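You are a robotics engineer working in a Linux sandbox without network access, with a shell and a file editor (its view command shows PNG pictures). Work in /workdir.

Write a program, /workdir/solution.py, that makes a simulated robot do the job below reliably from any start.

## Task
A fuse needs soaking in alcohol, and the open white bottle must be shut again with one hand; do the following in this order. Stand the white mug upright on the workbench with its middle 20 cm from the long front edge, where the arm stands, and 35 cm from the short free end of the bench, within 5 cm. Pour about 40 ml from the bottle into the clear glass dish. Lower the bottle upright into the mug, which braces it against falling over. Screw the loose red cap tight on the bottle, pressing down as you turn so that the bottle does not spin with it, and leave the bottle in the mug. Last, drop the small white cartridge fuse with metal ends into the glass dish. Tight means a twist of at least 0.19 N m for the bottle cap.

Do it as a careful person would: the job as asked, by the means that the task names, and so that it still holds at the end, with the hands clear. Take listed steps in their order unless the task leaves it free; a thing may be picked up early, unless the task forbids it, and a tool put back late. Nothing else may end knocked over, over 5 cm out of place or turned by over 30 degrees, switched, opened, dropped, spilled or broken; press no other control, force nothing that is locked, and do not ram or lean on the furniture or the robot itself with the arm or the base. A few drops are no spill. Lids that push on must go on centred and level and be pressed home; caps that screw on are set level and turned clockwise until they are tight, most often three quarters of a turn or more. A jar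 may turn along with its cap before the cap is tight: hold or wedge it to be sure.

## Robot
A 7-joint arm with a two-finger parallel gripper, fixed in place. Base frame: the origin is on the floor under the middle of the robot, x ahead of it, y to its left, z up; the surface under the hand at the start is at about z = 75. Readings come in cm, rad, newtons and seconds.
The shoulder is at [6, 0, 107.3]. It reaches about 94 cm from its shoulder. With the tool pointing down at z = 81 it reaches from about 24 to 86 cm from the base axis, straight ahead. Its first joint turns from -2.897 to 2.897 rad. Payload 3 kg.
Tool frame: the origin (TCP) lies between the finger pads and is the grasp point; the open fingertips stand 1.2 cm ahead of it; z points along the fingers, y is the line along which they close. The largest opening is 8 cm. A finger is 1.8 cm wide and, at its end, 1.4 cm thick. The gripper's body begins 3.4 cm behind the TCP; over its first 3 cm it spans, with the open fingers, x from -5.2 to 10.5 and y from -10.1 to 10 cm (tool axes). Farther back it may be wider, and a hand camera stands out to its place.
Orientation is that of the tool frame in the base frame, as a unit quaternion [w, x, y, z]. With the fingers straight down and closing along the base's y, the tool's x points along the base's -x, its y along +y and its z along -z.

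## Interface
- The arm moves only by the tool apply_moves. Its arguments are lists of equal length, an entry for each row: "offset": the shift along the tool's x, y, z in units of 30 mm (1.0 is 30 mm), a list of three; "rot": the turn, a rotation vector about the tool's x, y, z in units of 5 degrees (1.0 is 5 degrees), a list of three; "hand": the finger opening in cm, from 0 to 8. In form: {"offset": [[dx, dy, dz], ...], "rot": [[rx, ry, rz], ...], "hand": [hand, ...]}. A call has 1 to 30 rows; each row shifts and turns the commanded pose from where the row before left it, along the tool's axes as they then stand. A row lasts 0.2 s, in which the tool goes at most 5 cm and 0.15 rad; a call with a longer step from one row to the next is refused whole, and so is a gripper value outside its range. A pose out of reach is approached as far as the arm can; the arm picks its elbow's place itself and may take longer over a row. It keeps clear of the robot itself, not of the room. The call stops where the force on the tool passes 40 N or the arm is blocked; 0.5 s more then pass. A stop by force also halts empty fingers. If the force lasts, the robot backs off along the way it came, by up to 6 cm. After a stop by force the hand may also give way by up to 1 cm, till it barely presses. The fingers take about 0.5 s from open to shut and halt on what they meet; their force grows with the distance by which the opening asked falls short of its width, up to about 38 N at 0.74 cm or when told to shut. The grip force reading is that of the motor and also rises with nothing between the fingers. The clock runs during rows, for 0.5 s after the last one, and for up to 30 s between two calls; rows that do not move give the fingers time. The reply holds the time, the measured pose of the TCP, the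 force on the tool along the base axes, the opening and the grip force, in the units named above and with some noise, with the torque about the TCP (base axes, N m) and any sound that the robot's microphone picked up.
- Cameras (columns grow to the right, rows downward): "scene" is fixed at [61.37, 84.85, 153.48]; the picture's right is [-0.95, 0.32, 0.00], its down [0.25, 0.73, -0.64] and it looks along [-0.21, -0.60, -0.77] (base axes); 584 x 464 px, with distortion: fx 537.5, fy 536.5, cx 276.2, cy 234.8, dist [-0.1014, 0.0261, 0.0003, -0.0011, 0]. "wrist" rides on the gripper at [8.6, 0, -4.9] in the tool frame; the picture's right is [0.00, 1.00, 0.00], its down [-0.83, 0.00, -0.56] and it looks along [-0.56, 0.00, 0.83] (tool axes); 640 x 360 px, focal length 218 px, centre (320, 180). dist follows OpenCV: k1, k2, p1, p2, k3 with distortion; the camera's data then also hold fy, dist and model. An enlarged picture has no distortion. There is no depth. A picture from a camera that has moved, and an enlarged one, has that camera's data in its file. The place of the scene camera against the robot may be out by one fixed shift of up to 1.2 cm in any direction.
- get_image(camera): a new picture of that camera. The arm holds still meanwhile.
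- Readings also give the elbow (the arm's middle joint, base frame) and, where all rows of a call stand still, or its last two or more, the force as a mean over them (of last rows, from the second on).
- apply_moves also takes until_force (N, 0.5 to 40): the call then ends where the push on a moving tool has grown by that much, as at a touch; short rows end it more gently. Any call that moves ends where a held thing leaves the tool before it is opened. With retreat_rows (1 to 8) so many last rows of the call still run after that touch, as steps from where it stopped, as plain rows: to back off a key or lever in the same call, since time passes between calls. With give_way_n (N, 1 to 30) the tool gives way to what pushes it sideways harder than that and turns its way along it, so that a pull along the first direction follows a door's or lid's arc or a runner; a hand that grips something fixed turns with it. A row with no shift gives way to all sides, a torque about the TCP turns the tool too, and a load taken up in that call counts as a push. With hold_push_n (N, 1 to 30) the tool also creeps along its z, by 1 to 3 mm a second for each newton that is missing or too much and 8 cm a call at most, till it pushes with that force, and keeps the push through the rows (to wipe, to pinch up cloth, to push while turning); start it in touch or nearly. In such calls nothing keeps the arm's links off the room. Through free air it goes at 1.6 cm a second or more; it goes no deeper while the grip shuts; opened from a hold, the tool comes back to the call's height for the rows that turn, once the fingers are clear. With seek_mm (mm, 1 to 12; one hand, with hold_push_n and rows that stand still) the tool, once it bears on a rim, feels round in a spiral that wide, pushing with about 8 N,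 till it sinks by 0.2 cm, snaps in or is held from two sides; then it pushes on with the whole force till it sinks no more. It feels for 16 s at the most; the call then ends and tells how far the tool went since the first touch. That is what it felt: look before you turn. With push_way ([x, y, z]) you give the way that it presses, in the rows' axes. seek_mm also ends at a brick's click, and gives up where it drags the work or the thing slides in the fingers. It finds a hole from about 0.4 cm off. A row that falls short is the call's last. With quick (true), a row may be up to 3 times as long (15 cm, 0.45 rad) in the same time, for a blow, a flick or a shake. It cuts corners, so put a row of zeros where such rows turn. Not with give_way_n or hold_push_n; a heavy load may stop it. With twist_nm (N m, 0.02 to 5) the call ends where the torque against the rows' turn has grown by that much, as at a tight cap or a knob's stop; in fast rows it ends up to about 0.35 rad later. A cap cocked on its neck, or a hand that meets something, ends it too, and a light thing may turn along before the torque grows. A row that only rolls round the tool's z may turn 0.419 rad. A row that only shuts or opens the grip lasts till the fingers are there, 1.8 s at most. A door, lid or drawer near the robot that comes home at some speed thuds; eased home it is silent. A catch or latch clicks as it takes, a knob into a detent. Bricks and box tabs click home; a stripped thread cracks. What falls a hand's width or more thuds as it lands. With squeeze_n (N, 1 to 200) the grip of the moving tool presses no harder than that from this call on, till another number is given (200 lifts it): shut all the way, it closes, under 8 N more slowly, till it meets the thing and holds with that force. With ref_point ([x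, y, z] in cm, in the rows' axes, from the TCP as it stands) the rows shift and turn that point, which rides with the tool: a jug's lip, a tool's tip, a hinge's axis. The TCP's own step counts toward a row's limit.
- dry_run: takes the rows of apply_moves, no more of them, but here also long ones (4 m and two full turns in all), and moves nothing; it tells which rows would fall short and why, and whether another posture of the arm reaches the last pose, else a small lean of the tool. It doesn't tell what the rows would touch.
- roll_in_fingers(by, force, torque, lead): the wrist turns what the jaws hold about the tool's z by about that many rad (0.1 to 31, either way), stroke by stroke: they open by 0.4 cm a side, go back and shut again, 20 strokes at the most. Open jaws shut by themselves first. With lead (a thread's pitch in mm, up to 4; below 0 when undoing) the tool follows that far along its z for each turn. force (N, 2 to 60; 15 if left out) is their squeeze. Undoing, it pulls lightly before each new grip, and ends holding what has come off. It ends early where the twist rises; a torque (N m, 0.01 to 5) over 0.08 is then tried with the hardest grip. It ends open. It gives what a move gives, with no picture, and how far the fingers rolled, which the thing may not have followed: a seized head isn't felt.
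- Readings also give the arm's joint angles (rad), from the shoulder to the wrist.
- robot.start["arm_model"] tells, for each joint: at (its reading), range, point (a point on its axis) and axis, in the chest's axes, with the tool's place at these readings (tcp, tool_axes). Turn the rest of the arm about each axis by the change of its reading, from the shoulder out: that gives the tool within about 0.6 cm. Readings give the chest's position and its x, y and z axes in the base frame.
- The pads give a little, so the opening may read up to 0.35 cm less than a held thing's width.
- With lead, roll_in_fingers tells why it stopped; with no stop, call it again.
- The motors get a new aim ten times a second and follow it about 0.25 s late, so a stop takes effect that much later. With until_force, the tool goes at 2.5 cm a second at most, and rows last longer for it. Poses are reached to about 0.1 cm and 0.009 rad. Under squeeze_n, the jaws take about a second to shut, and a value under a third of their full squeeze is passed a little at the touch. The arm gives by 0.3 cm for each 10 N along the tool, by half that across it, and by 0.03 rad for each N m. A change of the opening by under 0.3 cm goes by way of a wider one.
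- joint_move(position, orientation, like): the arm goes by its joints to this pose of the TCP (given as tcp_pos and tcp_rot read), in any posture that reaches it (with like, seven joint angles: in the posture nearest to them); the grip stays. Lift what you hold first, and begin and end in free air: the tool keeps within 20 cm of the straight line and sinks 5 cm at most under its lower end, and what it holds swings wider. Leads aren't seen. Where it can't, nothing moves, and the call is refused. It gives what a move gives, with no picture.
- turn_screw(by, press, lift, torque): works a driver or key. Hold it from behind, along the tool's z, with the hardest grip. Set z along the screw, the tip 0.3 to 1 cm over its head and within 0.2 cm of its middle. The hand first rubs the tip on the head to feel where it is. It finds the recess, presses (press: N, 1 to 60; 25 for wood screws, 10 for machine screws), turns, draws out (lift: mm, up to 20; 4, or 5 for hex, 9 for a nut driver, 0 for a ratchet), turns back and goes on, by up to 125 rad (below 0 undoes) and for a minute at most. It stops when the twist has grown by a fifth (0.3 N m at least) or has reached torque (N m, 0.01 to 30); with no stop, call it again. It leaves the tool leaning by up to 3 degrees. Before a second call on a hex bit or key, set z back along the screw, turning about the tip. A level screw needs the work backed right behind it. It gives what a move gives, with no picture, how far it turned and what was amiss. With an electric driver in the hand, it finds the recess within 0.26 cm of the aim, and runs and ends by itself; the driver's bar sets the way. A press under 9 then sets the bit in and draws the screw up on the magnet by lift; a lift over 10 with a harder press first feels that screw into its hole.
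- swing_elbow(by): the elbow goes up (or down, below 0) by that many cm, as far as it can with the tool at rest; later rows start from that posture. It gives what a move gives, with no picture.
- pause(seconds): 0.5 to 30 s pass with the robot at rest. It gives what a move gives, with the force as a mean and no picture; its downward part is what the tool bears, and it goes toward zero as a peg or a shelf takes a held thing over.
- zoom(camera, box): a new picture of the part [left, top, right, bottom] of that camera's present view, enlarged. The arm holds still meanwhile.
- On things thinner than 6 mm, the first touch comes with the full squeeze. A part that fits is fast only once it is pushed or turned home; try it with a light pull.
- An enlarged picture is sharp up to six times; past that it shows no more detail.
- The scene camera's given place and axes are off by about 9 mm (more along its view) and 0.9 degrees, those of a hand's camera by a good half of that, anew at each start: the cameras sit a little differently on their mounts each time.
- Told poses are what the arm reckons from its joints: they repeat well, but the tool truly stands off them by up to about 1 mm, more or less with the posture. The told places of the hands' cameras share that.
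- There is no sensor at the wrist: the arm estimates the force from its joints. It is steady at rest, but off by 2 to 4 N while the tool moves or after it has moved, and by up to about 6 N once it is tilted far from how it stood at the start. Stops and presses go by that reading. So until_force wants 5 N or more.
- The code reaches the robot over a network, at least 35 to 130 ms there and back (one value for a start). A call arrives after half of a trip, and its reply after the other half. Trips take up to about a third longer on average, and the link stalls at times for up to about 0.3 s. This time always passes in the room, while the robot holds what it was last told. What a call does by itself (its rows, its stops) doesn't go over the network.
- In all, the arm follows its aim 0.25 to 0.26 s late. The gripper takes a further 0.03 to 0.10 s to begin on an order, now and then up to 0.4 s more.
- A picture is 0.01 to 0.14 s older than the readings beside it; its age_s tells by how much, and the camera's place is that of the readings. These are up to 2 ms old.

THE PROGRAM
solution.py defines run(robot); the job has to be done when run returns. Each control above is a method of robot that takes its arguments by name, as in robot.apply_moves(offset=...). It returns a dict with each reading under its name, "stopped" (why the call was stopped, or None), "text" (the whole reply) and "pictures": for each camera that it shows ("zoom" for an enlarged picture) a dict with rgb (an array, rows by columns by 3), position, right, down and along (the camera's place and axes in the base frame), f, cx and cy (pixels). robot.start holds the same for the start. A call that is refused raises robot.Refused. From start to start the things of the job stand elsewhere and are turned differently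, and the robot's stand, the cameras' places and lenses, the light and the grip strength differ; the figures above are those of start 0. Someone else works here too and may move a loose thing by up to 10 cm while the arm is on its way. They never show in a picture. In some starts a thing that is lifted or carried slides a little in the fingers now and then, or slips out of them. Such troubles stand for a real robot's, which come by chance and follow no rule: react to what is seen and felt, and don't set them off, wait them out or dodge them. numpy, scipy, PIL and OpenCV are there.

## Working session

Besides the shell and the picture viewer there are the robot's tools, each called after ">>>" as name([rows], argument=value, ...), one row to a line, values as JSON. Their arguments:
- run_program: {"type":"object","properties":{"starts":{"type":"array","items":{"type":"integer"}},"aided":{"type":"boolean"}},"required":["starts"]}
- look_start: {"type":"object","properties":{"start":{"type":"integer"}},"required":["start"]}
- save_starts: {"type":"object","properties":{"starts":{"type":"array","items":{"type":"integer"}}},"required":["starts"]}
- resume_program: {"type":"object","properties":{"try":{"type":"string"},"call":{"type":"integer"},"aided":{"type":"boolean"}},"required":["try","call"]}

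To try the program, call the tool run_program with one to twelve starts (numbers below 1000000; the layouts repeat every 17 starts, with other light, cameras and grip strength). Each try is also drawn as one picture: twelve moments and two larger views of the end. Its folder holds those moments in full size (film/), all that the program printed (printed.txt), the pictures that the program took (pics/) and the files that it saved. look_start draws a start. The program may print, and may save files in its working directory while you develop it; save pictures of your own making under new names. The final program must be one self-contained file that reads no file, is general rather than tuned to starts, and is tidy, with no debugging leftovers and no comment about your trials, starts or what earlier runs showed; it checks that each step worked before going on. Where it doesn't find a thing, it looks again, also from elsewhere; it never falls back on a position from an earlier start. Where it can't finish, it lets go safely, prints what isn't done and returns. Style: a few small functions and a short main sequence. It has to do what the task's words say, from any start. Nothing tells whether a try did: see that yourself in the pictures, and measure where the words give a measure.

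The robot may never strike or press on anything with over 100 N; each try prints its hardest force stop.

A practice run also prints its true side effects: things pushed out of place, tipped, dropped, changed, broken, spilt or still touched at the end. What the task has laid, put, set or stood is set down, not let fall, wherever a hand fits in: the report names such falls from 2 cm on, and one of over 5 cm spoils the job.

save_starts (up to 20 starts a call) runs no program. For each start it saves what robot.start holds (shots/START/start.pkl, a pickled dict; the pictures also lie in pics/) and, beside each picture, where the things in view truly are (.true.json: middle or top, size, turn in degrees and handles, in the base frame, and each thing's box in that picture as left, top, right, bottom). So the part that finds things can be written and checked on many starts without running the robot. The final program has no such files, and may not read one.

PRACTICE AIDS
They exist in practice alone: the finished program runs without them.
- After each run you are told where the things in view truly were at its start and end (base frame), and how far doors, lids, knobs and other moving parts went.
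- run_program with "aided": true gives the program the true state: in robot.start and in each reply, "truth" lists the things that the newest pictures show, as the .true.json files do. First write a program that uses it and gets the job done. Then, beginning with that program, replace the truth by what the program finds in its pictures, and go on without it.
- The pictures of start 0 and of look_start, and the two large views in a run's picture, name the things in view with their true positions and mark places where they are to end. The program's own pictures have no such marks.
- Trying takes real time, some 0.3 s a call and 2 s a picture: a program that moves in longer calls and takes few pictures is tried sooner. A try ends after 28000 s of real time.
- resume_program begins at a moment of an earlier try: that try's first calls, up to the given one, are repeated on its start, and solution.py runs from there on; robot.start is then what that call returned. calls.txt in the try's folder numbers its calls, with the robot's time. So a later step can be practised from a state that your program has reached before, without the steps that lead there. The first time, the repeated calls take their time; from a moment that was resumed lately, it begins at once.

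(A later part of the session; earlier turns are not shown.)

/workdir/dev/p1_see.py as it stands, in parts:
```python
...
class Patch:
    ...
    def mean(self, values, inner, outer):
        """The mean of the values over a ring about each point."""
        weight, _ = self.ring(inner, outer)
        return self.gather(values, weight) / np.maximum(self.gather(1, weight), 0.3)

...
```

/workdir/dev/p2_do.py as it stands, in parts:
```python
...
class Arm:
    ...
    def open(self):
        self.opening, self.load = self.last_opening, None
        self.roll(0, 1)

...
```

```bash
cd /workdir/dev; cat p2_do.py
```

```text
# ---------------------------------------------------------------- the arm

def facing(yaw, lean=0.0):
    """The tool's axes with the camera looking toward yaw and the fingers leant back from straight down."""
    return Rotation.from_euler('ZY', [yaw, np.pi + lean]).as_matrix()


def wrist_yaw(point, yaw):
    """The same yaw, counted within the turn that the wrist has at that point."""
    return bearing(point) + 0.8 + wrap(yaw - bearing(point) - 0.8)


def spare_reach(point, axes):
    wrist = point - 20.7 * axes[:, 2] - (6, 0, 107.3)
    return 71 - np.hypot(wrist @ axes[:, 2], np.linalg.norm(np.cross(wrist, axes[:, 2])) - 8.8)


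def block(*spans):
    return np.stack(np.meshgrid(*(np.linspace(low, high, int((high - low) / 1.5) + 2) for low, high in spans)),
                    -1).reshape(-1, 3)


def hand_points(opening):
    """Points that fill the gripper, its camera and the wrist, in the tool frame."""
    finger = block((-1, 1), (opening / 2, opening / 2 + 2), (-3.4, 1.2))
    return np.vstack([block((-3.2, 3.2), (-10.3, 10.3), (-10, -3.4)), block((-5.2, 11), (-2.8, 2.8), (-10, -3.4)),
                      block((-5, 5), (-5, 5), (-26, -10)), finger, finger * (1, -1, 1)])


class Arm:
    """Moves the tool and keeps track of its pose and of what it holds."""

    def __init__(self, robot):
        self.robot, self.load, self.opening, self.last_opening = robot, None, 8.0, 8.0
        self.note(robot.start)

    def note(self, reply):
        self.pos = np.array(reply['tcp_pos'], float)
        self.height = self.pos[2] - BENCH
        self.axes = Rotation.from_quat(np.roll(reply['tcp_rot'], -1)).as_matrix()
        self.yaw = wrist_yaw(self.pos, bearing(self.axes[:, 1]) - np.pi / 2)
        self.lean = np.arctan2(-self.axes[:, 2] @ unit(self.yaw), -self.axes[2, 2])
        self.gap, self.twist = reply['finger_gap'], reply['wrist_torque'][2]
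        if self.load and self.gap < self.load.width - 0.25:
            name, self.load = self.load.name, None
            raise Setback(f'the {name} slipped out of the fingers')
        return reply.get('stopped')

    def rows(self, shifts, turns, **options):
        """Runs rows given in cm and rad along the tool's axes; tells why they stopped, if they did."""
        return self.note(self.robot.apply_moves(offset=(np.array(shifts) / 3).tolist(),
                                                rot=(np.degrees(turns) / 5).tolist(),
                                                hand=[self.opening] * len(shifts), **options))

    def roll(self, angle, count, **options):
        return self.rows(np.zeros((count, 3)), [(0, 0, angle / count)] * count, **options)

    def follow(self, poses, **options):
        for first in range(0, len(poses), 30):
            legs = list(itertools.pairwise([(self.pos, self.axes)] + poses[first:first + 30]))
            stopped = self.rows([axes.T @ (to - start) for (start, axes), (to, _) in legs],
                                [Rotation.from_matrix(axes.T @ to).as_rotvec() for (_, axes), (_, to) in legs],
                                **options)
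            if stopped:
                return stopped
        return None

    def line(self, point, yaw=None, lean=None, step=2.5, bow=0.0):
        """The poses of a way from here to the point: straight, or bowed to the left by a share of its length."""
        turn = 0 if yaw is None else wrist_yaw(point, yaw) - self.yaw
        tip = 0 if lean is None else lean - self.lean
        way = point - self.pos
        count = int(max(np.linalg.norm(way) / step, np.hypot(turn, tip) / 0.13)) + 1
        return [(self.pos + part * way + bow * np.sin(np.pi * part) * np.cross(UP, way),
                 facing(self.yaw + part * turn, self.lean + part * tip)) for part in np.arange(1, count + 1) / count]

    def move(self, point, yaw=None, lean=None, step=2.5, bow=0.0, **options):
        stopped = self.follow(self.line(point, yaw, lean, step, bow), **options)
        if stopped or np.linalg.norm(self.pos - point) > 0.8:
            raise Setback(f'the arm did not get there: {stopped or "out of reach"}')

    def travel(self, point, yaw, lean=0.0):
        """Goes high over the bench to a pose, with the elbow up."""
        if self.height < 22:
            self.follow(self.line(at(self.pos, 23)))
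        posture = [bearing(point), 0.4, 0, 1.8, 0, 1.0, bearing(point) - wrist_yaw(point, yaw)]
        turn = np.roll(Rotation.from_matrix(facing(yaw, lean)).as_quat(), 1)
        try:
            self.note(self.robot.joint_move(position=point.tolist(), orientation=turn.tolist(), like=posture))
        except self.robot.Refused:
            self.move(point, yaw, lean)

    def shut(self, width, squeeze=200):
        self.opening = 0.0
        self.roll(0, 1, squeeze_n=squeeze)
        if abs(self.gap - width) > 0.35:
            raise Setback(f'the fingers shut to {self.gap} cm instead of {width}')

    def open(self):
        self.opening, self.load = self.last_opening, None
        self.roll(0, 1)

    def lower(self, height, slack=2.8):
        """Goes down till the load is borne; tells whether that is at most slack above the given height."""
        for _ in range(2):
            self.follow(self.line(at(self.pos, height - 0.8), step=0.35), until_force=6)
            if self.height < height + slack:
                return True
        return False


# ---------------------------------------------------------------- the things on the bench

class Scene:
    """The bench, and the things on it as they were last seen."""

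    def __init__(self, arm):
        self.arm, self.mount, self.bench, self.goal = arm, np.zeros(6), None, None
        self.spots, self.lift, self.handle = {}, dict.fromkeys(RADIUS, 0.0), None
        self.onsets = []  # the tilts at which, by each helping, the full bottle began to run

    def picture(self):
        return self.arm.robot.get_image(camera='wrist')['pictures']['wrist']

    def view(self):
        return View(self.picture(), self.mount)

    def close_up(self, view, name, spot):
        centre = at(spot, LOOKS[name][1] + self.lift[name])
        size = np.array(view.rgb.shape[1::-1])
        share = 2 * (RADIUS[name] + 2.5) * view.focal / ((centre - view.eye) @ view.axes[:, 2]) / size[1]
        half = size / 2 * np.clip(share, 1 / 6, 1)
        middle = np.clip(view.pixels(centre), half, size - half)
        box = np.r_[middle - half, middle + half].tolist()
        return View(self.arm.robot.zoom(camera='wrist', box=box)['pictures']['zoom'], self.mount)

    def look_down(self, place):
        """Takes the camera high over a place and returns its picture."""
        beyond = max(np.hypot(*place[:2]) - 66, 0)
        self.arm.travel(at(place - beyond * unit(bearing(place)), 34), bearing(place), 0.17 - beyond / 60)
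        return self.picture()

    def pick_out(self, view, name):
        """Tries where the thing last stood, then the likeliest places in the view, each in a close-up."""
        lift = self.lift[name]
        guesses = sightings(view, name, at(self.arm.pos, 0), 35, lift, lambda p: abs(self.bench.depth(p) - 20) < 21)
        known = [self.spots[name]] if name in self.spots else []
        for guess in itertools.chain(known, (spot for spot, score in itertools.islice(guesses, 5) if score > 0.3)):
            if view.shows(at(guess, HEIGHT[name] + lift)):
                close = self.close_up(view, name, guess)
                spot, score = sighting(close, name, guess, 1.5, lift)
                if score >= 1:
                    self.spots[name] = spot
                    return close
        return None

    def find(self, wanted, *others):
        """Finds a thing and, as far as they show, others; returns the close-up of the first."""
        found, names = {}, (wanted, *others)
        places = [(name, self.spots[name]) for name in names if name in self.spots]
        places += [(None, self.bench.point(along, 14)) for along in (0, 28, -25, 50, -48)]
        for name, place in places:
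            if name not in found:
                view = View(self.look_down(place), self.mount)
                found.update({each: close for each in names
                              if each not in found and (close := self.pick_out(view, each))})
            if len(found) == len(names):
                break
        if wanted not in found:
            raise Setback(f'the {wanted} is not to be seen')
        return found[wanted]

    def check(self, view, name, within, least):
        """Where the view shows the thing, provided that it still stands as it did."""
        spot, score = sighting(view, name, self.spots[name], 2, self.lift[name])
        if score < least or apart(spot, self.spots[name]) > within:
            raise Setback(f'the {name} has been moved')
        return spot

    def drums(self, name):
        """Upright cylinders (foot, radius, height) that hold the thing."""
        drums = [(self.spots[name] + self.lift[name] * UP, RADIUS[name], HEIGHT[name])]
        if name == 'mug' and self.handle is not None:
            drums.append((self.spots[name] + 5.7 * unit(self.handle), 2.0, 8.7))
        return drums

    def points(self, name):
        return np.vstack([foot + radius * unit(np.arange(12) * np.pi / 6) + up * UP
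                          for foot, radius, height in self.drums(name) for up in np.linspace(0, height, 4)])

    def gap(self, points, *skip):
        """How far the points keep from the other things and from the gear at the back of the bench."""
        gaps = [np.maximum(apart(points, foot) - radius, points[..., 2] - foot[2] - height)
                for name in self.spots if name not in skip for foot, radius, height in self.drums(name)]
        return np.min(gaps + [np.maximum(44 - self.bench.depth(points), points[..., 2] - BENCH - 22)])

    def room(self, poses, opening, *skip):
        """The least clearance and spare reach of the hand over the poses, counted up to 2 cm."""
        hand = hand_points(opening)
        return min(2, *(min(self.gap(point + hand @ axes.T, *skip), spare_reach(point, axes)) for point, axes in poses))


# ---------------------------------------------------------------- handling

class Load:
    """A thing in the hand: the pose in which it was taken, its outline in the tool frame and its seat."""

    def __init__(self, arm, scene, name):
        self.name, self.width, self.taken_at = name, arm.gap, (arm.pos, arm.yaw, arm.lean)
        self.spot, self.points = scene.spots[name], (scene.points(name) - arm.pos) @ arm.axes
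        self.view, self.seat = scene.view(), self.spot
        self.seat = self.place(self.view) if name in ('mug', 'bottle') else None

    def place(self, view):
        """Where its rim puts it, as though the hand had not moved since it took hold; in doubt, at its seat."""
        self.view.rgb = view.rgb
        lifts = np.arange(-4.4, 0.7, 0.2)
        spots, scores = zip(*(sighting(self.view, self.name, self.spot, 3, lift) for lift in lifts))
        places = spots + lifts[:, None] * UP
        return places[np.argmax(scores - 0.25 * ramp(np.linalg.norm(places - self.seat, axis=1), 0.3, 1.2))]


def check_hold(arm, view, within=0.7):
    """Makes sure that the load has not slid; one that stands on the bench again counts as put down."""
    load = arm.load
    if load.seat is not None and np.linalg.norm(load.place(view) - load.seat) > within:
        load.seat = None
        standing, hanging = (sighting(view, load.name, arm.pos, 5, lift)[1] for lift in (0, 1))
        if standing > max(hanging, 1.05):
            arm.load = None
        raise Setback(f'the {load.name} slid in the fingers')


def close_in(arm, scene, name, hold, yaw, lean, opening):
    """Brings the open fingers round a thing, looking again and again in case it is moved meanwhile."""
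    back = -facing(yaw, lean)[:, 2]
    arm.opening = arm.last_opening = opening
    above = at(scene.spots[name] + hold + 7 * back, 23)
    arm.travel(above, yaw)
    arm.move(above, yaw, lean)
    for distance in (7, 4, 2, 0):
        arm.move(scene.spots[name] + hold + distance * back, yaw, lean, step=1.0, until_force=9)
        if distance == 7:
            scene.spots[name] = scene.check(scene.close_up(scene.view(), name, scene.spots[name]), name, 1.5, 0.9)
        elif distance:
            scene.check(scene.view(), name, 0.7, 0.6)


def pick_up(arm, scene, name, hold, yaw, opening, width, lean=0.0, squeeze=200):
    """Takes hold of a thing with the TCP at hold from its foot."""
    close_in(arm, scene, name, hold, yaw, lean, opening)
    arm.shut(width, squeeze)
    arm.load = Load(arm, scene, name)


def carry(arm, scene, to, yaw=None, lean=None, least=0.0):
    """Takes the load across to above a point, round or over the things on the way, as low as they allow."""
    body = np.vstack([hand_points(arm.gap), arm.load.points])
    heights = max(arm.load.taken_at[0][2] - BENCH + 2.5, arm.height, least) + np.arange(15)

    def height_for(bow):
        poses = arm.line(to, yaw, lean, bow=bow)
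        if bow and not all(5 < scene.bench.depth(point) < 28 for point, _ in poses):
            return np.inf
        swept = np.vstack([at(point, 0) + body @ axes.T for point, axes in poses])
        return next((height for height in heights if scene.gap(swept + height * UP, arm.load.name) > 2.2), heights[-1])

    bow = min(np.arange(-3, 4) / 10, key=lambda bow: height_for(bow) + 5 * abs(bow))
    height = height_for(bow)
    arm.move(at(arm.pos, height), step=1.5)
    check_hold(arm, scene.view(), 1.7)
    arm.move(at(to, height), yaw, lean, step=1.8, bow=bow)


def back_off(arm):
    arm.open()
    arm.follow(arm.line(arm.pos - 7 * arm.axes[:, 2]))


def put_down(arm, scene, spot, height):
    """Lowers the load until it stands at the spot, with the TCP at about that height, and lets go."""
    if not arm.lower(height):
        raise Setback(f'the {arm.load.name} met something on its way down')
    scene.spots[arm.load.name] = at(spot, 0)
    back_off(arm)


def let_go(arm, scene):
    """Puts whatever is still held back where it was taken, and takes the hand clear."""
    if arm.load:
        point, yaw, lean = arm.load.taken_at
        with contextlib.suppress(Setback):
            carry(arm, scene, point, yaw, lean)
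    if arm.load:
        with contextlib.suppress(Setback):
            arm.lower(point[2] - BENCH)
    back_off(arm)


def top_yaw(scene, name, height, opening, yaws):
    """The roomiest of the yaws for taking a thing from above."""
    point = at(scene.spots[name], height)
    return max(yaws, key=lambda yaw: scene.room([(point, facing(yaw))], opening, name)
               - 0.3 * abs(wrap(yaw - bearing(point) - 0.4)))


def take_by_neck(arm, scene):
    yaw = top_yaw(scene, 'bottle', 11.5, 5, bearing(scene.spots['bottle']) + np.arange(-1.2, 1.9, 0.3))
    pick_up(arm, scene, 'bottle', 11.5 * UP, yaw, opening=5, width=2.55)


# ---------------------------------------------------------------- the steps

def survey(arm, scene):
    """Sets the camera right and finds the bench, the mug's goal and the things."""
    pictures = [arm.robot.start['pictures']['wrist']]
    for turn in (0.4, 1.2, -0.4, -1.2):
        pictures.append(scene.look_down(50 * unit(turn)))
        with contextlib.suppress(Setback):
            bench = Bench([View(picture, scene.mount) for picture in pictures])
            break
    else:
        raise Setback('the bench is not in sight')
    for along, depth, height, turn in ((-36, 2, 36, 0), (36, 2, 36, 0), (12, 12, 24, -1.0), (8, 12, 24, 1.9)):
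        arm.travel(at(bench.point(along, depth), height), bearing(bench.inward) + turn, 0.17)
        pictures.append(scene.picture())
    scene.mount = calibrate(pictures)
    scene.bench = Bench([View(picture, scene.mount) for picture in pictures])
    end = scene.bench.free_end()
    scene.goal = scene.bench.point(end - 35 * np.sign(end), 20)
    scene.find(*RADIUS)


def place_mug(arm, scene):
    """Pinches the mug's rim, away from the handle, and stands the mug at its goal."""
    scene.find('mug')
    mug = scene.spots['mug']
    if apart(mug, scene.goal) < 3:
        return
    arm.travel(at(mug + 6 * unit(bearing(mug) + 1.9), 25), bearing(mug) + 1.9, 0.4)
    close = scene.close_up(scene.view(), 'mug', mug)
    scene.check(close, 'mug', 0.7, 1)
    scene.handle = handle_direction(close, mug)
    middle = scene.goal - unit(scene.handle)
    goal = max((middle + far * unit(angle) for far in (0, 1, 2) for angle in np.arange(8) * np.pi / 4),
               key=lambda goal: min(scene.gap(scene.points('mug') + goal - mug, 'mug'), 2) - 0.4 * apart(goal, middle))

    def merit(pinch):
        side, yaw = pinch
        poses = [(at(spot + 3.65 * unit(side), height), facing(yaw)) for spot in (mug, goal) for height in (7.8, 23)]
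        return (scene.room(poses, 3.5, 'mug') - 6 * max(0, np.cos(side - scene.handle) - 0.3)
                - 0.4 * abs(wrap(yaw - bearing(mug) - 0.6)))

    side, yaw = max(((side, side + quarter) for side in np.arange(24) * np.pi / 12
                     for quarter in (-np.pi / 2, np.pi / 2)), key=merit)
    pick_up(arm, scene, 'mug', 3.65 * unit(side) + 7.8 * UP, yaw, opening=3.5, width=0.55)
    carry(arm, scene, goal + 3.65 * unit(side))
    put_down(arm, scene, goal, 7.8)
    scene.check(scene.view(), 'mug', 1.0, 1)


def roomiest_heading(scene, point, poses, opening, *skip):
    """The room and the heading, across the arm's reach, for the poses that a heading calls for."""
    def room(across):
        return scene.room(poses(bearing(point) - across), opening, *skip)

    across = max(np.radians(np.arange(50, 101, 5)), key=lambda across: room(across) - abs(across - 1.25))
    return room(across), bearing(point) - across


def side_approach(scene, bottle):
    def poses(heading):
        axes = facing(heading + np.pi, SIDE_LEAN)
        return [(at(bottle, SIDE_HEIGHT) - distance * axes[:, 2], axes) for distance in (0, 3.5, 7)]

    return roomiest_heading(scene, bottle, poses, 8, 'bottle')


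def take_from_side(arm, scene):
    """Takes the bottle round its body, after shifting it by the neck if it stands too tight for that."""
    bottle = scene.spots['bottle']
    if side_approach(scene, bottle)[0] < 1:
        spots = (bottle + far * unit(angle) for far in range(4, 33, 4) for angle in np.arange(16) * np.pi / 8)
        free = next((spot for spot in spots if 8 < scene.bench.depth(spot) < 26 and scene.gap(spot, 'bottle') > 5.5
                     and side_approach(scene, spot)[0] > 1.7), None)
        if free is None:
            raise Setback('there is no room to take the bottle from the side')
        take_by_neck(arm, scene)
        carry(arm, scene, free)
        put_down(arm, scene, free, 11.5)
    heading = side_approach(scene, scene.spots['bottle'])[1]
    pick_up(arm, scene, 'bottle', SIDE_HEIGHT * UP - 0.3 * unit(heading), heading + np.pi, 8, 5.5, SIDE_LEAN)


def pouring_pose(dish, heading, tilt):
    """The tool's pose that holds the bottle so far tilted, clear of the dish and at last with its lip over it."""
    axes = facing(heading + np.pi, SIDE_LEAN - tilt)
    lip = at(dish - (0.8 + 14 * max(0, 0.75 - tilt)) * unit(heading),
             max(2.6 + 11.8 * np.cos(tilt), 4.6 + 3.8 * np.cos(tilt)) + 1.6 * np.sin(tilt))
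    return lip - axes @ facing(np.pi, SIDE_LEAN).T @ (1.5, 0, HEIGHT['bottle'] - SIDE_HEIGHT), axes


def tip(arm, scene, heading, tilt):
    """Tilts the bottle over the dish, lets it run and rights it again; returns the tilt that it had."""
    def sweep(to, step):
        start = SIDE_LEAN - arm.lean
        tilts = np.linspace(start, to, int(abs(to - start) / np.radians(step)) + 2)[1:]
        return arm.follow([pouring_pose(scene.spots['dish'], heading, each) for each in tilts])

    try:
        if sweep(np.radians(58), 4):
            raise Setback('the bottle met something')
        view = scene.view()
        check_hold(arm, view, 2)
        scene.check(view, 'dish', 0.8, 0.55)
        sweep(tilt - 0.04, 1.5)
        sweep(tilt, 0.5)
        arm.note(arm.robot.pause(seconds=4))
        return SIDE_LEAN - arm.lean
    finally:
        if arm.load:
            sweep(0, 3.5)


def fill(arm, scene, heading):
    """Pours in helpings no larger than what is missing, and reads the level in the dish after each."""
    tilt = before = None
    for _ in range(14):
        view = scene.view()
        close = scene.close_up(view, 'dish', scene.spots['dish'])
        scene.spots['dish'] = scene.check(close, 'dish', 1.5, 0.5)
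        poured = millilitres(close, scene.spots['dish'])
        if poured >= 36.5:
            return poured
        check_hold(arm, view)
        if tilt is None:
            tilt = min(scene.onsets, default=np.radians(72)) + poured / ML_PER_RAD - np.radians(4)
        elif poured > before + 3:
            scene.onsets.append(tilt - poured / ML_PER_RAD)
        missing, before = (32 if poured < 22 else 40) - poured, poured
        tilt = tip(arm, scene, heading, tilt + np.clip(missing / ML_PER_RAD, np.radians(1), np.radians(5)))
    raise Setback('the dish does not fill')


def pour(arm, scene):
    """Takes the bottle beside the dish, pours and stands it back."""
    scene.find('bottle', 'dish', 'mug', 'cap')
    take_from_side(arm, scene)
    dish = scene.spots['dish']
    _, heading = roomiest_heading(scene, dish, lambda way: [pouring_pose(dish, way, tilt) for tilt in (0, 0.7, 1.5)],
                                  5.5, 'bottle')
    beside = pouring_pose(dish, heading, 0)[0]
    carry(arm, scene, beside, heading + np.pi, SIDE_LEAN)
    view = scene.view()
    check_hold(arm, view)
    scene.check(view, 'dish', 1.5, 0.5)
    arm.move(beside, until_force=9)
    print(f'The dish holds about {fill(arm, scene, heading):.0f} ml.')
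    let_go(arm, scene)


def lower_bottle(arm, scene):
    """Takes the bottle by its neck and lowers it into the mug."""
    place_mug(arm, scene)
    scene.find('bottle')
    if apart(scene.spots['bottle'], scene.spots['mug']) > 1.5:
        take_by_neck(arm, scene)
        mug = scene.spots['mug']
        yaw = bearing(mug) + np.copysign(1.3, wrap(bearing(arm.pos) - bearing(mug)))
        carry(arm, scene, mug + 13 * unit(yaw), yaw)
        carry(arm, scene, mug + 6.5 * unit(yaw), least=11.5 + HEIGHT['mug'] + 2.2)
        mug = scene.spots['mug'] = scene.check(scene.view(), 'mug', 1.5, 0.9)
        arm.move(at(mug, arm.height), step=0.8, until_force=9)
        put_down(arm, scene, mug, 11.5 + MUG_FLOOR)
    scene.lift['bottle'] = MUG_FLOOR


def set_cap(arm, scene):
    """Sets the cap level on the bottle's neck, feeling round for it if it lands on the rim."""
    scene.find('bottle')
    scene.find('cap', 'dish')
    yaw = top_yaw(scene, 'cap', CAP_GRIP, 5.2, bearing(scene.spots['cap']) + np.arange(-1.5, 3.2, 0.26))
    pick_up(arm, scene, 'cap', CAP_GRIP * UP, yaw, opening=5.2, width=3.25)
    ahead = (scene.spots['cap'] - arm.pos) @ unit(arm.yaw)
    carry(arm, scene, scene.spots['bottle'], bearing(scene.spots['bottle']) + 0.4, least=CAP_ON + CAP_GRIP + 7)
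    mouth = scene.check(scene.close_up(scene.view(), 'bottle', scene.spots['bottle']), 'bottle', 1.5, 1)
    for aside, turn in [(0, 0)] + list(itertools.product((0.18, 0.36), (0, 3, 1, 4, 2, 5))):
        aim = mouth - ahead * unit(arm.yaw) + aside * unit(arm.yaw + turn * np.pi / 3)
        arm.move(at(aim, CAP_ON + CAP_GRIP + 1.9))
        if arm.lower(CAP_ON + CAP_GRIP, 0.65):
            scene.spots['cap'], scene.lift['cap'] = mouth, CAP_ON
            back_off(arm)
            return
    raise Setback('the cap does not go over the neck')


def press_and_turn(arm, push, strokes, enough=np.inf):
    """Turns the cap clockwise under a push, until the twist is enough; returns the twist after each stroke."""
    twists, floor, sag = [], arm.height - 0.9, SAG_PER_N * push * unit(bearing(arm.pos))
    arm.shut(3.25)
    try:
        arm.rows([-sag @ arm.axes / 8] * 8, np.zeros((8, 3)), hold_push_n=push)
        for stroke in np.radians(strokes):
            if arm.roll(stroke, int(stroke / 0.06) + 2, hold_push_n=push) or arm.height < floor:
                raise Setback('the fingers lost their hold on the cap')
            twists.append(arm.twist)
            if len(twists) > 4 and np.mean(twists[-4:]) > enough:
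                arm.roll(0.25, 8, hold_push_n=push)
                break
    finally:
        arm.rows([sag @ arm.axes / 6] * 6, np.zeros((6, 3)), hold_push_n=2)
        arm.open()
    return twists


def tighten_cap(arm, scene):
    """Runs the cap down its thread, then turns it on under a hard push until the twist has risen."""
    scene.find('cap')
    yaw = bearing(scene.spots['cap']) + 2.4
    close_in(arm, scene, 'cap', (CAP_ON + CAP_GRIP) * UP, yaw, 0.0, 5.2)
    enough = np.median(press_and_turn(arm, 15, [20] * 10)) + 0.1
    for strokes in ([58] + [4] * 12, [8] * 20, [8] * 20):
        arm.move(at(arm.pos, CAP_ON + CAP_GRIP - 0.25), yaw)
        if np.mean(press_and_turn(arm, 30, strokes, enough)[-4:]) > enough:
            back_off(arm)
            return
    raise Setback('the cap does not get tight')


def drop_fuse(arm, scene):
    """Takes the fuse across its length and lets it go low over the dish."""
    close = scene.find('fuse', 'dish')
    if apart(scene.spots['fuse'], scene.spots['dish']) > DISH_BORE:
        along = fuse_direction(close, scene.spots['fuse'])
        yaw = top_yaw(scene, 'fuse', 1.35, 2.4, (along, along + np.pi))
        pick_up(arm, scene, 'fuse', 1.35 * UP, yaw, opening=2.4, width=0.58, squeeze=15)
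        carry(arm, scene, scene.spots['dish'], least=10)
        dish = scene.check(scene.view(), 'dish', 1.5, 0.55)
        arm.move(at(dish, 3.2), step=1.0, until_force=9)
        scene.spots['fuse'] = dish
        back_off(arm)
        scene.check(scene.close_up(scene.view(), 'fuse', dish), 'fuse', 2, 0.55)


def attempt(step, arm, scene):
    for _ in range(8):
        try:
            step(arm, scene)
            return True
        except (Setback, arm.robot.Refused) as trouble:
            print(f'{step.__name__}: {trouble}')
            let_go(arm, scene)
    return False


def run(robot):
    arm = Arm(robot)
    scene = Scene(arm)
    steps = [survey, place_mug, pour, lower_bottle, set_cap, tighten_cap, drop_fuse]
    while steps and attempt(steps[0], arm, scene):
        steps.pop(0)
    arm.follow(arm.line(at(arm.pos, max(arm.height, 25))))
    print('Not done: ' + ', '.join(step.__name__ for step in steps) if steps else 'All done.')
```

```bash
cd /workdir; cat dev/tw.py; python3 dev/tw.py '025*'; cat dev/wrap.py; ls -d runs/* tries/* 2>/dev/null | tail -12
```

```text
import sys,re,glob,numpy as np
for f in sorted(glob.glob(f'runs/{sys.argv[1]}/log.txt')):
    o=[];prev=None;tot=bt=mt=0;Fm=0;offm=0;zs=[]
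    for l in open(f):
        if l.startswith('#') and 'press_and_turn' in l and 'shut' not in l and 'open' not in l:
            a,b=l.split(' | ');T=eval(b)
            if 'cap' not in T: continue
            c,b,m=T['cap'],T['bottle'],T['mug']
            if prev:
                dc=(prev[0]-c[3]+40)%360-40; db=(prev[1]-b[3]+40)%360-40; tot+=dc-db; bt+=db; mt+=(prev[2]-m[3]+40)%360-40
            prev=(c[3],b[3],m[3]); zs.append(float(re.search(r'\[[^\]]*, ([\d.]+)\]',l)[1])); F=eval(re.search(r'F (\[[^\]]*\])',l)[1])
            ax=np.array(m[:2])-1.9*np.array([np.cos(np.radians(m[3])),np.sin(np.radians(m[3]))])
            Fm=max(Fm,np.hypot(*F[:2])); offm=max(offm,np.linalg.norm(ax-b[:2])); o.append(tot)
    if o: print(f.split('/')[1],'rel',o[-8:],'bottle spin',bt,'mug spin',mt,'side F %.0f off %.1f zmin %.2f'%(Fm,offm,min(zs)))
025_start41 rel [197.0, 254.0, 257.0, 259.0, 261.0, 261.0, 261.0, 261.0] bottle spin 27.0 mug spin 2.0 side F 4 off 0.5 zmin 87.47
025_start47 rel [198.0, 254.0, 258.0, 259.0, 260.0, 261.0, 261.0, 261.0] bottle spin 28.0 mug spin 2.0 side F 3 off 0.3 zmin 87.51
025_start51 rel [198.0, 254.0, 256.0, 257.0, 259.0, 260.0, 260.0, 260.0] bottle spin 22.0 mug spin 1.0 side F 3 off 0.3 zmin 87.54
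025_start53 rel [197.0, 253.0, 256.0, 257.0, 259.0, 260.0, 261.0, 260.0] bottle spin 27.0 mug spin 2.0 side F 4 off 0.3 zmin 87.51
025_start54 rel [197.0, 254.0, 257.0, 260.0, 261.0, 262.0, 261.0, 262.0] bottle spin 27.0 mug spin 1.0 side F 3 off 0.4 zmin 87.63
025_start55 rel [198.0, 254.0, 257.0, 260.0, 261.0, 262.0, 262.0, 261.0] bottle spin 27.0 mug spin 2.0 side F 5 off 0.5 zmin 87.59
025_start57 rel [197.0, 253.0, 256.0, 258.0, 260.0, 260.0, 260.0, 261.0] bottle spin 27.0 mug spin 1.0 side F 2 off 0.2 zmin 87.53
025_start60 rel [199.0, 256.0, 259.0, 261.0, 261.0, 263.0, 262.0, 262.0] bottle spin 26.0 mug spin 2.0 side F 6 off 0.4 zmin 87.70
025_start61 rel [197.0, 253.0, 256.0, 259.0, 261.0, 262.0, 263.0, 263.0] bottle spin 25.0 mug spin 1.0 side F 5 off 0.2 zmin 87.54
025_start63 rel [195.0, 252.0, 255.0, 257.0, 258.0, 260.0, 261.0, 260.0] bottle spin 28.0 mug spin 1.0 side F 4 off 0.5 zmin 87.64


# ---- dev wrapper
import pickle as _pk, traceback as _tb, copy as _cp, time as _tm, sys as _sys
_run=run; _SAVE=[]; _LOG=[]; _T={}; _ST={}
_N={'mug':'mug','bottle':'alcohol bottle','dish':'glass dish','cap':'bottle cap','fuse':'cartridge fuse'}
def _true(n):
    t=_T.get(_N.get(n))
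    if t is None: return None
    p=np.array(t['centre'],float)
    return p-1.9*unit(np.radians(t['yaw'])) if n=='mug' else p
def _log(*a): _LOG.append(' '.join(str(x) for x in a))
def _stack():
    f=_sys._getframe(2); o=[]
    while f and f.f_code.co_name!='attempt': o.append(f.f_code.co_name); f=f.f_back
    return '/'.join(x for x in o[::-1] if x not in('rows','follow','call','<dictcomp>','picture'))
class _Proxy:
    def __init__(s,r): s._r=r; s.start=r.start; s.Refused=r.Refused; s.n=0; s.last=r.start; s._see(r.start); _SAVE.append(dict(tag='start',pic=r.start['pictures'].get('wrist'),T=_cp.deepcopy(_T)))
    def _see(s,rep):
        for t in rep.get('truth',[]): _T[t['name']]=t
    def __getattr__(s,k):
        def call(**kw):
            rep=getattr(s._r,k)(**kw); s.n+=1; s._see(rep); tag=_stack()
            if k in('get_image','zoom'):
                _SAVE.append(dict(tag=tag,n=s.n,pic=rep['pictures']['zoom' if k=='zoom' else 'wrist'],p=np.array(s.last['tcp_pos']),q=s.last['tcp_rot'],T=_cp.deepcopy(_T)))
            else:
                s.last=rep
                _log('#%d'%s.n,tag,rep['t'],rep['tcp_pos'],'F',rep['force'],'tz',rep['wrist_torque'][2],'gap',rep['finger_gap'],rep['grasp_force'],'q',rep['joint angles'],(rep['stopped'] or '')[:70],[l for l in rep['text'].split('\n') if 'sound' in l or 'heard' in l] or '','|',{n:(*_T[N]['centre'],_T[N]['yaw'],_T[N]['tilt']) for n,N in _N.items() if N in _T})
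            return rep
        return call
_sighting=sighting; _ml=millilitres; _cal=calibrate; _hd=handle_direction; _seat=Load.place; _pt=press_and_turn; _tip=tip
def sighting(view,name,near,reach,lift=0.):
    t0=_tm.process_time(); r=_sighting(view,name,near,reach,lift); t=_true(name)
    _log('SEE',_stack(),name,'score %.2f'%r[1],'moved %.2f'%apart(r[0],near),'err',None if t is None else np.round((r[0]-t)[:2],2),'%.1fs'%(_tm.process_time()-t0)); return r
def millilitres(v,d): r=_ml(v,d); _log('ML %.1f'%r); return r
def calibrate(p): t0=_tm.process_time(); r=_cal(p); _ST['mount']=r; _log('MOUNT',np.round(r,2),'%.1fs'%(_tm.process_time()-t0)); return r
def handle_direction(v,m): r=_hd(v,m); _log('HANDLE %.0f'%np.degrees(r),_T.get('mug',{}).get('yaw')); return r
def _place(s,v):
    n=len(_LOG); r=_seat(s,v); del _LOG[n:]
    if getattr(s,'seat',None) is not None: _log('SEAT','%s%.1f'%(s.name[0],np.linalg.norm(r-s.seat)))
    return r
Load.place=_place
def tip(a,s,h,t): _log('TIP %.1f across %.0f'%(np.degrees(t),np.degrees(bearing(s.spots['dish'])-h))); r=_tip(a,s,h,t); _log('TIP =%.1f'%np.degrees(r)); return r
def press_and_turn(*a): r=_pt(*a); _log('TWISTS',' '.join('%d'%round(100*x) for x in r)); return r
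def run(robot):
    import builtins
    globals()['print']=lambda *a:(_log('PRINT',*a),builtins.print(*a))
    p=_Proxy(robot)
    try: _run(p)
    except Exception: print(_tb.format_exc()[-900:])
    _pk.dump(dict(pics=_SAVE,mount=_ST.get('mount')),open('data.pkl','wb')); open('log.txt','w').write('\n'.join(_LOG)+'\n')
runs/024_start60
runs/024_start64
runs/025_start41
runs/025_start47
runs/025_start51
runs/025_start53
runs/025_start54
runs/025_start55
runs/025_start57
runs/025_start60
runs/025_start61
runs/025_start63
```

```bash
cd /workdir; ls; cat dev/sm.py; python3 dev/sm.py '025*' | head -80
```

```text
dev
pics
runs
sheet.py
shots
solution.py
start0
import sys,re,glob,collections,numpy as np
for f in sorted(glob.glob(f'runs/{sys.argv[1]}/log.txt')):
    L=[l.rstrip() for l in open(f)]; print('==',f.split('/')[1],*[l for l in L if l.startswith(('MOUNT','HANDLE'))])
    print(' ',' '.join(l.split(' across')[0].replace('SEAT ','s').replace('TIP ','T').replace('ML ','ml=') for l in L if l.startswith(('TIP','ML','SEAT'))))
    print(' ',*[l for l in L if l.startswith('TWISTS')])
    print('  cap z',[re.search(r'\[[^\]]*, ([\d.]+)\]',l)[1] for l in L if re.match(r'#\d+ set_cap/lower',l)],'grip',[re.search(r'gap \S+ (\S+)',l)[1] for l in L if 'set_cap/pick_up/shut' in l])
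    sc=collections.OrderedDict()
    for l in L:
        m=re.match(r'SEE (\S+) (\w+) score (\S+) moved (\S+)',l)
        if m and 'check' in m[1]:
            k=m[1].split('/')[0]+('/in' if 'close_in' in m[1] else '')+':'+m[2]; sc.setdefault(k,[]).append((float(m[3]),float(m[4])))
    print('  ',' '.join('%s %.2f/%.2f'%(k,min(a for a,b in v),max(b for a,b in v)) for k,v in sc.items()))
    for l in L:
        if l.startswith('PRINT') and 'done' not in l and 'holds' not in l: print('  ',l)
== 025_start41 MOUNT [-0.27 -0.47  0.02 -0.03 -0.03 -0.15] 1.8s HANDLE 284 -79.0
  sm0.2 sm0.0 sb0.4 sb0.4 sb0.0 sb0.2 sb0.0 sb0.0 ml=0.0 sb0.0 T73.0 sb0.2 T=73.0 ml=0.0 sb0.0 T78.0 sb0.2 T=78.0 ml=8.8 sb0.0 T82.2 sb0.2 T=81.9 ml=29.2 sb0.0 T83.9 sb0.2 T=83.8 ml=39.8 sb0.0 sb0.4 sb0.4 sb0.0 sb0.5 sb0.0 sb0.4
  TWISTS -8 -25 -10 5 -3 -37 -18 -12 0 -19 TWISTS 3 14 3 -4 3
  cap z ['88.05'] grip ['29.3']
   place_mug:mug 1.46/0.30 place_mug/in:mug 1.20/0.09 pour/in:bottle 1.25/0.13 pour:dish 1.37/0.18 lower_bottle/in:bottle 1.25/0.14 lower_bottle:mug 1.60/0.17 set_cap/in:cap 1.52/0.11 set_cap:bottle 1.27/0.09 tighten_cap/in:cap 1.51/0.17 drop_fuse/in:fuse 1.59/0.07 drop_fuse:dish 1.42/0.17 drop_fuse:fuse 1.09/0.74
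   PRINT pour: the bottle slipped out of the fingers
   PRINT lower_bottle: the bottle slipped out of the fingers
   PRINT lower_bottle: the bottle slipped out of the fingers
== 025_start47 MOUNT [-0.3  -0.36  0.11 -0.05  0.05  0.43] 1.7s HANDLE 108 106.0
  sm0.3 sm0.4 sb0.2 sb0.0 sb0.0 ml=0.0 sb0.0 T73.0 sb0.2 T=72.6 ml=0.0 sb0.0 T77.6 sb0.1 T=77.2 ml=7.1 sb0.0 T81.7 sb0.2 T=81.7 ml=30.0 sb0.0 T83.6 sb0.2 T=83.6 ml=38.9 sb0.0 sb0.5 sb0.0 sb0.5
  TWISTS -22 -16 -20 -10 -28 -16 -23 -25 -19 -18 TWISTS -11 -10 1 -1 1
  cap z ['88.06'] grip ['24.1']
   place_mug:mug 1.49/0.27 place_mug/in:mug 1.13/0.11 pour/in:bottle 1.26/0.10 pour:dish 1.38/0.17 lower_bottle/in:bottle 1.27/0.05 lower_bottle:mug 1.57/0.17 set_cap/in:cap 1.52/0.08 set_cap:bottle 1.28/0.10 tighten_cap/in:cap 1.51/0.15 drop_fuse/in:fuse 1.47/0.20 drop_fuse:dish 1.42/0.03 drop_fuse:fuse 1.04/0.34
== 025_start51 MOUNT [ 0.14 -0.13 -0.93  0.44 -0.44  0.53] 1.9s HANDLE 304 -56.0
  sm0.3 sm0.0 sb0.0 sb0.2 sb0.2 ml=0.0 sb0.2 T73.0 sb0.0 T=72.8 ml=0.0 sb0.2 T77.8 sb0.0 T=78.0 ml=10.6 sb0.2 T81.9 sb0.0 T=81.6 ml=30.0 sb0.0 T83.4 sb0.0 T=83.5 ml=41.5 sb0.0 sb0.0 sb0.0 sb0.4
  TWISTS 6 7 -3 5 4 9 2 7 10 4 TWISTS 5 10 23 28 30
  cap z ['88.07'] grip ['30.7']
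   place_mug:mug 1.53/0.19 place_mug/in:mug 1.14/0.10 pour/in:bottle 1.28/0.05 pour:dish 1.42/0.06 lower_bottle/in:bottle 1.28/0.04 lower_bottle:mug 1.56/0.13 set_cap/in:cap 1.52/0.06 set_cap:bottle 1.28/0.04 tighten_cap/in:cap 1.52/0.06 drop_fuse/in:fuse 1.35/0.13 drop_fuse:dish 1.34/0.01 drop_fuse:fuse 0.98/0.35
== 025_start53 MOUNT [-0.14  0.3  -0.02 -0.56  0.19  0.27] 1.3s HANDLE 284 -73.0
  sm0.3 sm0.1 sb0.2 sb2.6 sb0.2 sb2.6 sb0.1 sb0.0 sb0.0 ml=0.0 sb0.0 T73.0 sb0.0 T=72.7 ml=0.0 sb0.2 T77.7 sb0.2 T=77.6 ml=0.0 sb0.2 T82.6 sb0.2 T=82.2 ml=0.0 sb0.8 sb0.2 sb0.0 sb0.0 ml=0.0 sb0.0 T73.0 sb0.0 T=72.8 ml=0.0 sb0.0 T77.8 sb0.0 T=77.6 ml=9.7 sb0.0 T81.7 sb0.2 T=81.5 ml=30.0 sb0.0 T83.4 sb0.2 T=83.3 ml=39.8 sb0.0 sb0.4 sb0.0 sb0.0
  TWISTS -25 -1 -18 -18 -15 -3 -3 -10 -8 -14 TWISTS 9 -2 8 8 4
  cap z ['88.42'] grip ['29.2']
   place_mug:mug 1.50/0.29 place_mug/in:mug 1.13/0.13 pour/in:bottle 1.28/0.06 pour:bottle 1.06/0.39 pour:dish 1.21/0.08 lower_bottle/in:bottle 1.27/0.04 lower_bottle:mug 1.52/0.09 set_cap/in:cap 1.53/0.13 set_cap:bottle 1.28/0.04 tighten_cap/in:cap 1.52/0.08 drop_fuse/in:fuse 1.41/0.19 drop_fuse:dish 1.33/0.08 drop_fuse:fuse 1.09/0.14
   PRINT pour: the bottle slid in the fingers
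   PRINT pour: the bottle slid in the fingers
   PRINT pour: the bottle slid in the fingers
== 025_start54 MOUNT [-0.12  0.25  0.9  -0.23 -0.05 -0.04] 1.8s HANDLE 316 -44.0
  sm0.3 sm0.4 sb0.1 sb0.0 sb0.0 ml=0.0 sb0.0 T73.0 sb0.0 T=72.7 ml=0.0 sb0.0 T77.7 sb0.0 T=77.8 ml=11.5 sb0.0 T81.5 sb0.0 T=81.1 ml=28.3 sb0.0 T83.2 sb0.0 T=83.1 ml=36.2 sb0.2 T84.1 sb0.0 T=84.1 ml=38.9 sb0.2 sb0.5 sb0.0 sb0.0
  TWISTS -3 -1 14 6 7 2 -10 12 -19 4 TWISTS 21 43 17 20 16
  cap z ['88.33'] grip ['33.1']
   place_mug:mug 1.53/0.35 place_mug/in:mug 1.12/0.10 pour/in:bottle 1.29/0.06 pour:dish 1.19/0.12 lower_bottle/in:bottle 1.28/0.08 lower_bottle:mug 1.51/0.14 set_cap/in:cap 1.52/0.06 set_cap:bottle 1.29/0.02 tighten_cap/in:cap 1.51/0.06 drop_fuse/in:fuse 1.27/0.19 drop_fuse:dish 1.28/0.06 drop_fuse:fuse 1.19/0.38
== 025_start55 MOUNT [ 0.23 -0.68 -0.73 -0.15 -0.72  0.7 ] 1.8s HANDLE 328 -37.0
  sm0.3 sm0.1 sb0.1 sb0.0 sb0.0 sb0.0 sb0.0 ml=0.0 sb0.0 T73.0 sb0.1 T=72.9 ml=0.0 sb0.2 T77.9 sb0.1 T=77.5 ml=7.1 sb0.2 T82.1 sb0.0 T=81.7 ml=28.3 sb0.2 T83.8 sb0.0 T=83.9 ml=45.1 sb0.2 sb0.2 sb0.0 sb0.5
  TWISTS -1 -5 3 8 -13 6 -2 -2 1 -2 TWISTS 6 28 27 13 21
  cap z ['88.08'] grip ['45.2']
   place_mug:mug 1.55/0.13 place_mug/in:mug 1.12/0.16 pour/in:bottle 1.27/0.10 pour:dish 1.34/0.14 lower_bottle/in:bottle 1.27/0.03 lower_bottle:mug 1.52/0.11 set_cap/in:cap 1.52/0.09 set_cap:bottle 1.29/0.04 tighten_cap/in:cap 1.51/0.10 drop_fuse/in:fuse 1.33/0.22 drop_fuse:dish 1.27/0.08 drop_fuse:fuse 1.06/0.55
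== 025_start57 MOUNT [-0.14 -0.4   0.72  0.19 -0.41  0.15] 1.7s HANDLE 96 93.0 HANDLE 88 90.0
  sm0.3 sm0.0 sb0.0 sb0.0 sb0.2 sb0.0 sb0.0 ml=0.0 sb0.0 T73.0 sb0.0 T=72.9 ml=0.0 sb0.0 T77.9 sb0.0 T=77.7 ml=7.1 sb0.0 T82.2 sb0.0 T=82.2 ml=31.8 sb0.0 T83.7 sb0.0 T=83.5 ml=38.9 sb0.2 sb0.1 sb0.0 sb0.5
  TWISTS 2 -5 -1 -8 2 -4 -10 -4 -11 -6 TWISTS 0 11 6 7 13
  cap z ['88.37'] grip ['26.0']
   place_mug:mug 1.56/0.07 place_mug/in:mug 0.26/1.94 pour/in:bottle 1.25/0.36 pour:dish 1.40/0.14 lower_bottle/in:bottle 1.27/0.05 lower_bottle:mug 1.57/0.13 set_cap/in:cap 1.52/0.05 set_cap:bottle 1.29/0.03 tighten_cap/in:cap 1.51/0.04 drop_fuse/in:fuse 1.32/0.15 drop_fuse:dish 1.31/0.04 drop_fuse:fuse 1.13/0.62
   PRINT place_mug: the mug has been moved
== 025_start60 MOUNT [ 0.03  0.19 -0.2   0.11  0.04 -0.38] 1.9s HANDLE 128 131.0
  sm0.3 sm0.7 sb0.2 sb0.0 sb0.2 ml=0.0 sb0.2 T73.0 sb0.0 T=72.7 ml=0.0 sb0.4 T77.7 sb0.4 T=77.7 ml=17.7 sb0.4 T80.3 sb0.6 T=80.1 ml=17.7 sb0.6 T82.7 sb1.1 T=82.6 ml=16.8 sb1.1 sb0.1 sb0.1 sb0.0 sb0.2 ml=17.7 sb0.2 T76.3 sb0.0 T=76.5 ml=17.7 sb0.2 T79.1 sb0.1 T=78.9 ml=19.4 sb0.2 T81.2 sb0.1 T=81.4 ml=33.6 sb0.2 T82.5 sb0.1 T=82.7 ml=44.2 sb0.2 sb0.2 sb0.0 sb1.0
  TWISTS -2 -2 -2 2 5 -8 3 0 -12 -2 TWISTS 18 36 23 23 21
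  cap z ['88.94', '88.86', '88.11'] grip ['37.8']
   place_mug:mug 1.53/0.29 place_mug/in:mug 0.96/0.21 pour/in:bottle 1.29/0.16 pour:dish 1.35/0.26 pour:bottle 1.09/0.26 lower_bottle/in:bottle 1.28/0.15 lower_bottle:mug 1.54/0.15 set_cap/in:cap 1.53/0.32 set_cap:bottle 1.29/0.06 tighten_cap/in:cap 1.53/0.27 drop_fuse/in:fuse 1.29/0.31 drop_fuse:dish 1.30/0.25 drop_fuse:fuse 0.95/0.39
   PRINT pour: the bottle slid in the fingers
   PRINT pour: the bottle slipped out of the fingers
== 025_start61 MOUNT [ 0.32  0.47 -0.21 -0.35 -0.47 -0.04] 1.9s HANDLE 16 20.0
  sm0.2 sm0.1 sb0.1 sb0.0 sb0.1 sb0.0 sb0.0 ml=0.0 sb0.0 T73.0 sb0.0 T=73.1 ml=0.0 sb0.0 T78.1 sb0.0 T=77.8 ml=8.0 sb0.0 T82.2 sb0.0 T=82.2 ml=32.7 sb0.0 T83.5 sb0.0 T=83.5 ml=42.4 sb0.0 sb0.1 sb0.0 sb0.4
  TWISTS -3 1 7 7 1 -1 -10 -9 -14 -1 TWISTS 12 18 10 20 5
  cap z ['88.06'] grip ['33.0']
   place_mug:mug 1.48/0.19 place_mug/in:mug 1.11/0.11 pour/in:bottle 1.28/0.12 pour:dish 1.29/0.12 lower_bottle/in:bottle 1.28/0.05 lower_bottle:mug 1.49/0.11 set_cap/in:cap 1.53/0.09 set_cap:bottle 1.28/0.05 tighten_cap/in:cap 1.52/0.12 drop_fuse/in:fuse 1.37/0.11 drop_fuse:dish 1.25/0.08 drop_fuse:fuse 0.95/0.38
== 025_start63 MOUNT [ 0.07  0.12 -0.88  0.58 -0.12  0.14] 1.8s HANDLE 316 -47.0
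  sm0.3 sm0.8 sb0.4 sb0.1 sb0.4 sb0.0 sb0.0 sb0.4 ml=0.0 sb0.4 T73.0 sb0.2 T=72.7 ml=0.0 sb0.4 T77.7 sb0.2 T=77.5 ml=8.8 sb0.4 T81.7 sb0.2 T=81.8 ml=32.7 sb0.2 T83.1 sb0.2 T=82.9 ml=41.5 sb0.6 sb0.1 sb0.0 sb0.3
  TWISTS 16 23 9 22 15 8 10 9 9 33 TWISTS 30 19 34 36 61
  cap z ['88.04'] grip ['43.9']
   place_mug:mug 1.50/0.39 place_mug/in:mug 1.10/0.05 pour/in:bottle 1.25/0.09 pour:dish 1.29/0.07 lower_bottle/in:bottle 1.27/0.02 lower_bottle:mug 1.59/0.01 set_cap/in:cap 1.53/0.06 set_cap:bottle 1.27/0.05 tighten_cap/in:cap 1.51/0.03 drop_fuse/in:fuse 1.28/0.20 drop_fuse:dish 1.33/0.05 drop_fuse:fuse 1.11/0.35
   PRINT pour: the bottle slipped out of the fingers
```

```bash
cd /workdir; cat > dev/rise.py <<'E'
import sys,glob,numpy as np
R=[]
for pat in sys.argv[1:]:
  for f in sorted(glob.glob(f'runs/{pat}/log.txt')):
    T=[[int(x) for x in l.split()[1:]] for l in open(f) if l.startswith('TWISTS')]
    if len(T)>=2 and len(T[0])==10: R.append(np.mean(T[-1][-3:])-np.mean(T[0]))
print(len(R),np.round(R),np.mean(R),np.std(R),np.std(R)/len(R)**.5)
E
python3 dev/rise.py '021*' '022*' '023*' '024*' '025*'; ls runs/025_start41; grep -n "press_and_turn" runs/025_start51/log.txt | cut -c1-170 | tail -14
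```

```text
33 [18. 13. 21. 16. 39. 18. 17. 28. 19. 16. 17. 20. 16. 14. 22. 15. 24. 18.
 16. 25. 12. 19. 14. 13. 20. 22. 18. 16. 21. 13. 24. 14. 28.] 19.03939393939394 5.466749534635859 0.9516389446863124
calls.txt
data.pkl
film
film.png
log.txt
pics
printed.txt
solution.py
190:#192 tighten_cap/press_and_turn/press_and_turn/roll 295.0 [27.97, 67.51, 87.76] F [0.1, 0.8, 14.6] tz 0.1 gap 3.26 31.0 q [1.569, 0.757, -0.393, 1.52, 0.335, 0.927, 0
191:#193 tighten_cap/press_and_turn/press_and_turn/roll 297.0 [27.93, 67.5, 87.73] F [0.0, 0.5, 14.4] tz 0.04 gap 3.26 31.1 q [1.609, 0.77, -0.445, 1.517, 0.379, 0.935, 0
192:#194 tighten_cap/press_and_turn/press_and_turn 298.7 [27.9, 67.48, 87.73] F [-1.3, 0.2, 3.2] tz -0.04 gap 3.26 30.9 q [1.607, 0.77, -0.443, 1.515, 0.377, 0.944, 0.963
193:#195 tighten_cap/press_and_turn/press_and_turn/open/roll 299.7 [27.91, 67.47, 87.64] F [-1.5, 0.7, 0.5] tz -0.03 gap 5.14 0.1 q [1.607, 0.771, -0.442, 1.515, 0.377, 0
196:#197 tighten_cap/press_and_turn/press_and_turn/shut/roll 307.2 [27.98, 67.5, 87.96] F [-1.2, -0.2, 1.3] tz -0.06 gap 3.29 31.2 q [1.101, 0.721, 0.192, 1.525, -0.161, 
197:#198 tighten_cap/press_and_turn/press_and_turn 309.3 [27.95, 67.53, 87.92] F [-0.5, -1.0, 28.9] tz -0.01 gap 3.29 30.9 q [1.098, 0.717, 0.195, 1.538, -0.164, 0.887, -
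198:#199 tighten_cap/press_and_turn/press_and_turn/roll 313.5 [27.88, 67.47, 87.8] F [0.0, -2.2, 30.4] tz 0.05 gap 3.29 31.4 q [1.227, 0.705, 0.037, 1.548, -0.026, 0.869,
199:#200 tighten_cap/press_and_turn/press_and_turn/roll 314.7 [27.87, 67.54, 87.79] F [-0.9, -3.1, 30.0] tz 0.1 gap 3.29 31.0 q [1.236, 0.707, 0.026, 1.543, -0.016, 0.871
200:#201 tighten_cap/press_and_turn/press_and_turn/roll 315.9 [27.85, 67.56, 87.79] F [-0.7, -2.2, 30.1] tz 0.23 gap 3.29 31.2 q [1.243, 0.707, 0.017, 1.545, -0.007, 0.86
201:#202 tighten_cap/press_and_turn/press_and_turn/roll 317.0 [27.83, 67.57, 87.78] F [0.1, 0.2, 30.4] tz 0.28 gap 3.29 31.4 q [1.253, 0.705, 0.005, 1.548, 0.002, 0.864, 
202:#203 tighten_cap/press_and_turn/press_and_turn/roll 318.2 [27.82, 67.64, 87.8] F [-0.3, -0.6, 28.3] tz 0.3 gap 3.29 31.7 q [1.262, 0.709, -0.005, 1.541, 0.01, 0.873, 
203:#204 tighten_cap/press_and_turn/press_and_turn/roll 320.4 [27.85, 67.56, 87.54] F [-1.7, 0.0, 29.0] tz 0.27 gap 3.26 30.5 q [1.293, 0.714, -0.045, 1.538, 0.047, 0.874
204:#205 tighten_cap/press_and_turn/press_and_turn 322.1 [27.9, 67.48, 87.58] F [-1.7, 1.2, 3.1] tz -0.01 gap 3.26 29.6 q [1.292, 0.716, -0.044, 1.529, 0.044, 0.895, -0.8
205:#206 tighten_cap/press_and_turn/press_and_turn/open/roll 323.1 [27.89, 67.48, 87.47] F [-0.5, 0.8, -0.2] tz 0.01 gap 5.25 0.1 q [1.292, 0.717, -0.044, 1.529, 0.044, 0
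```

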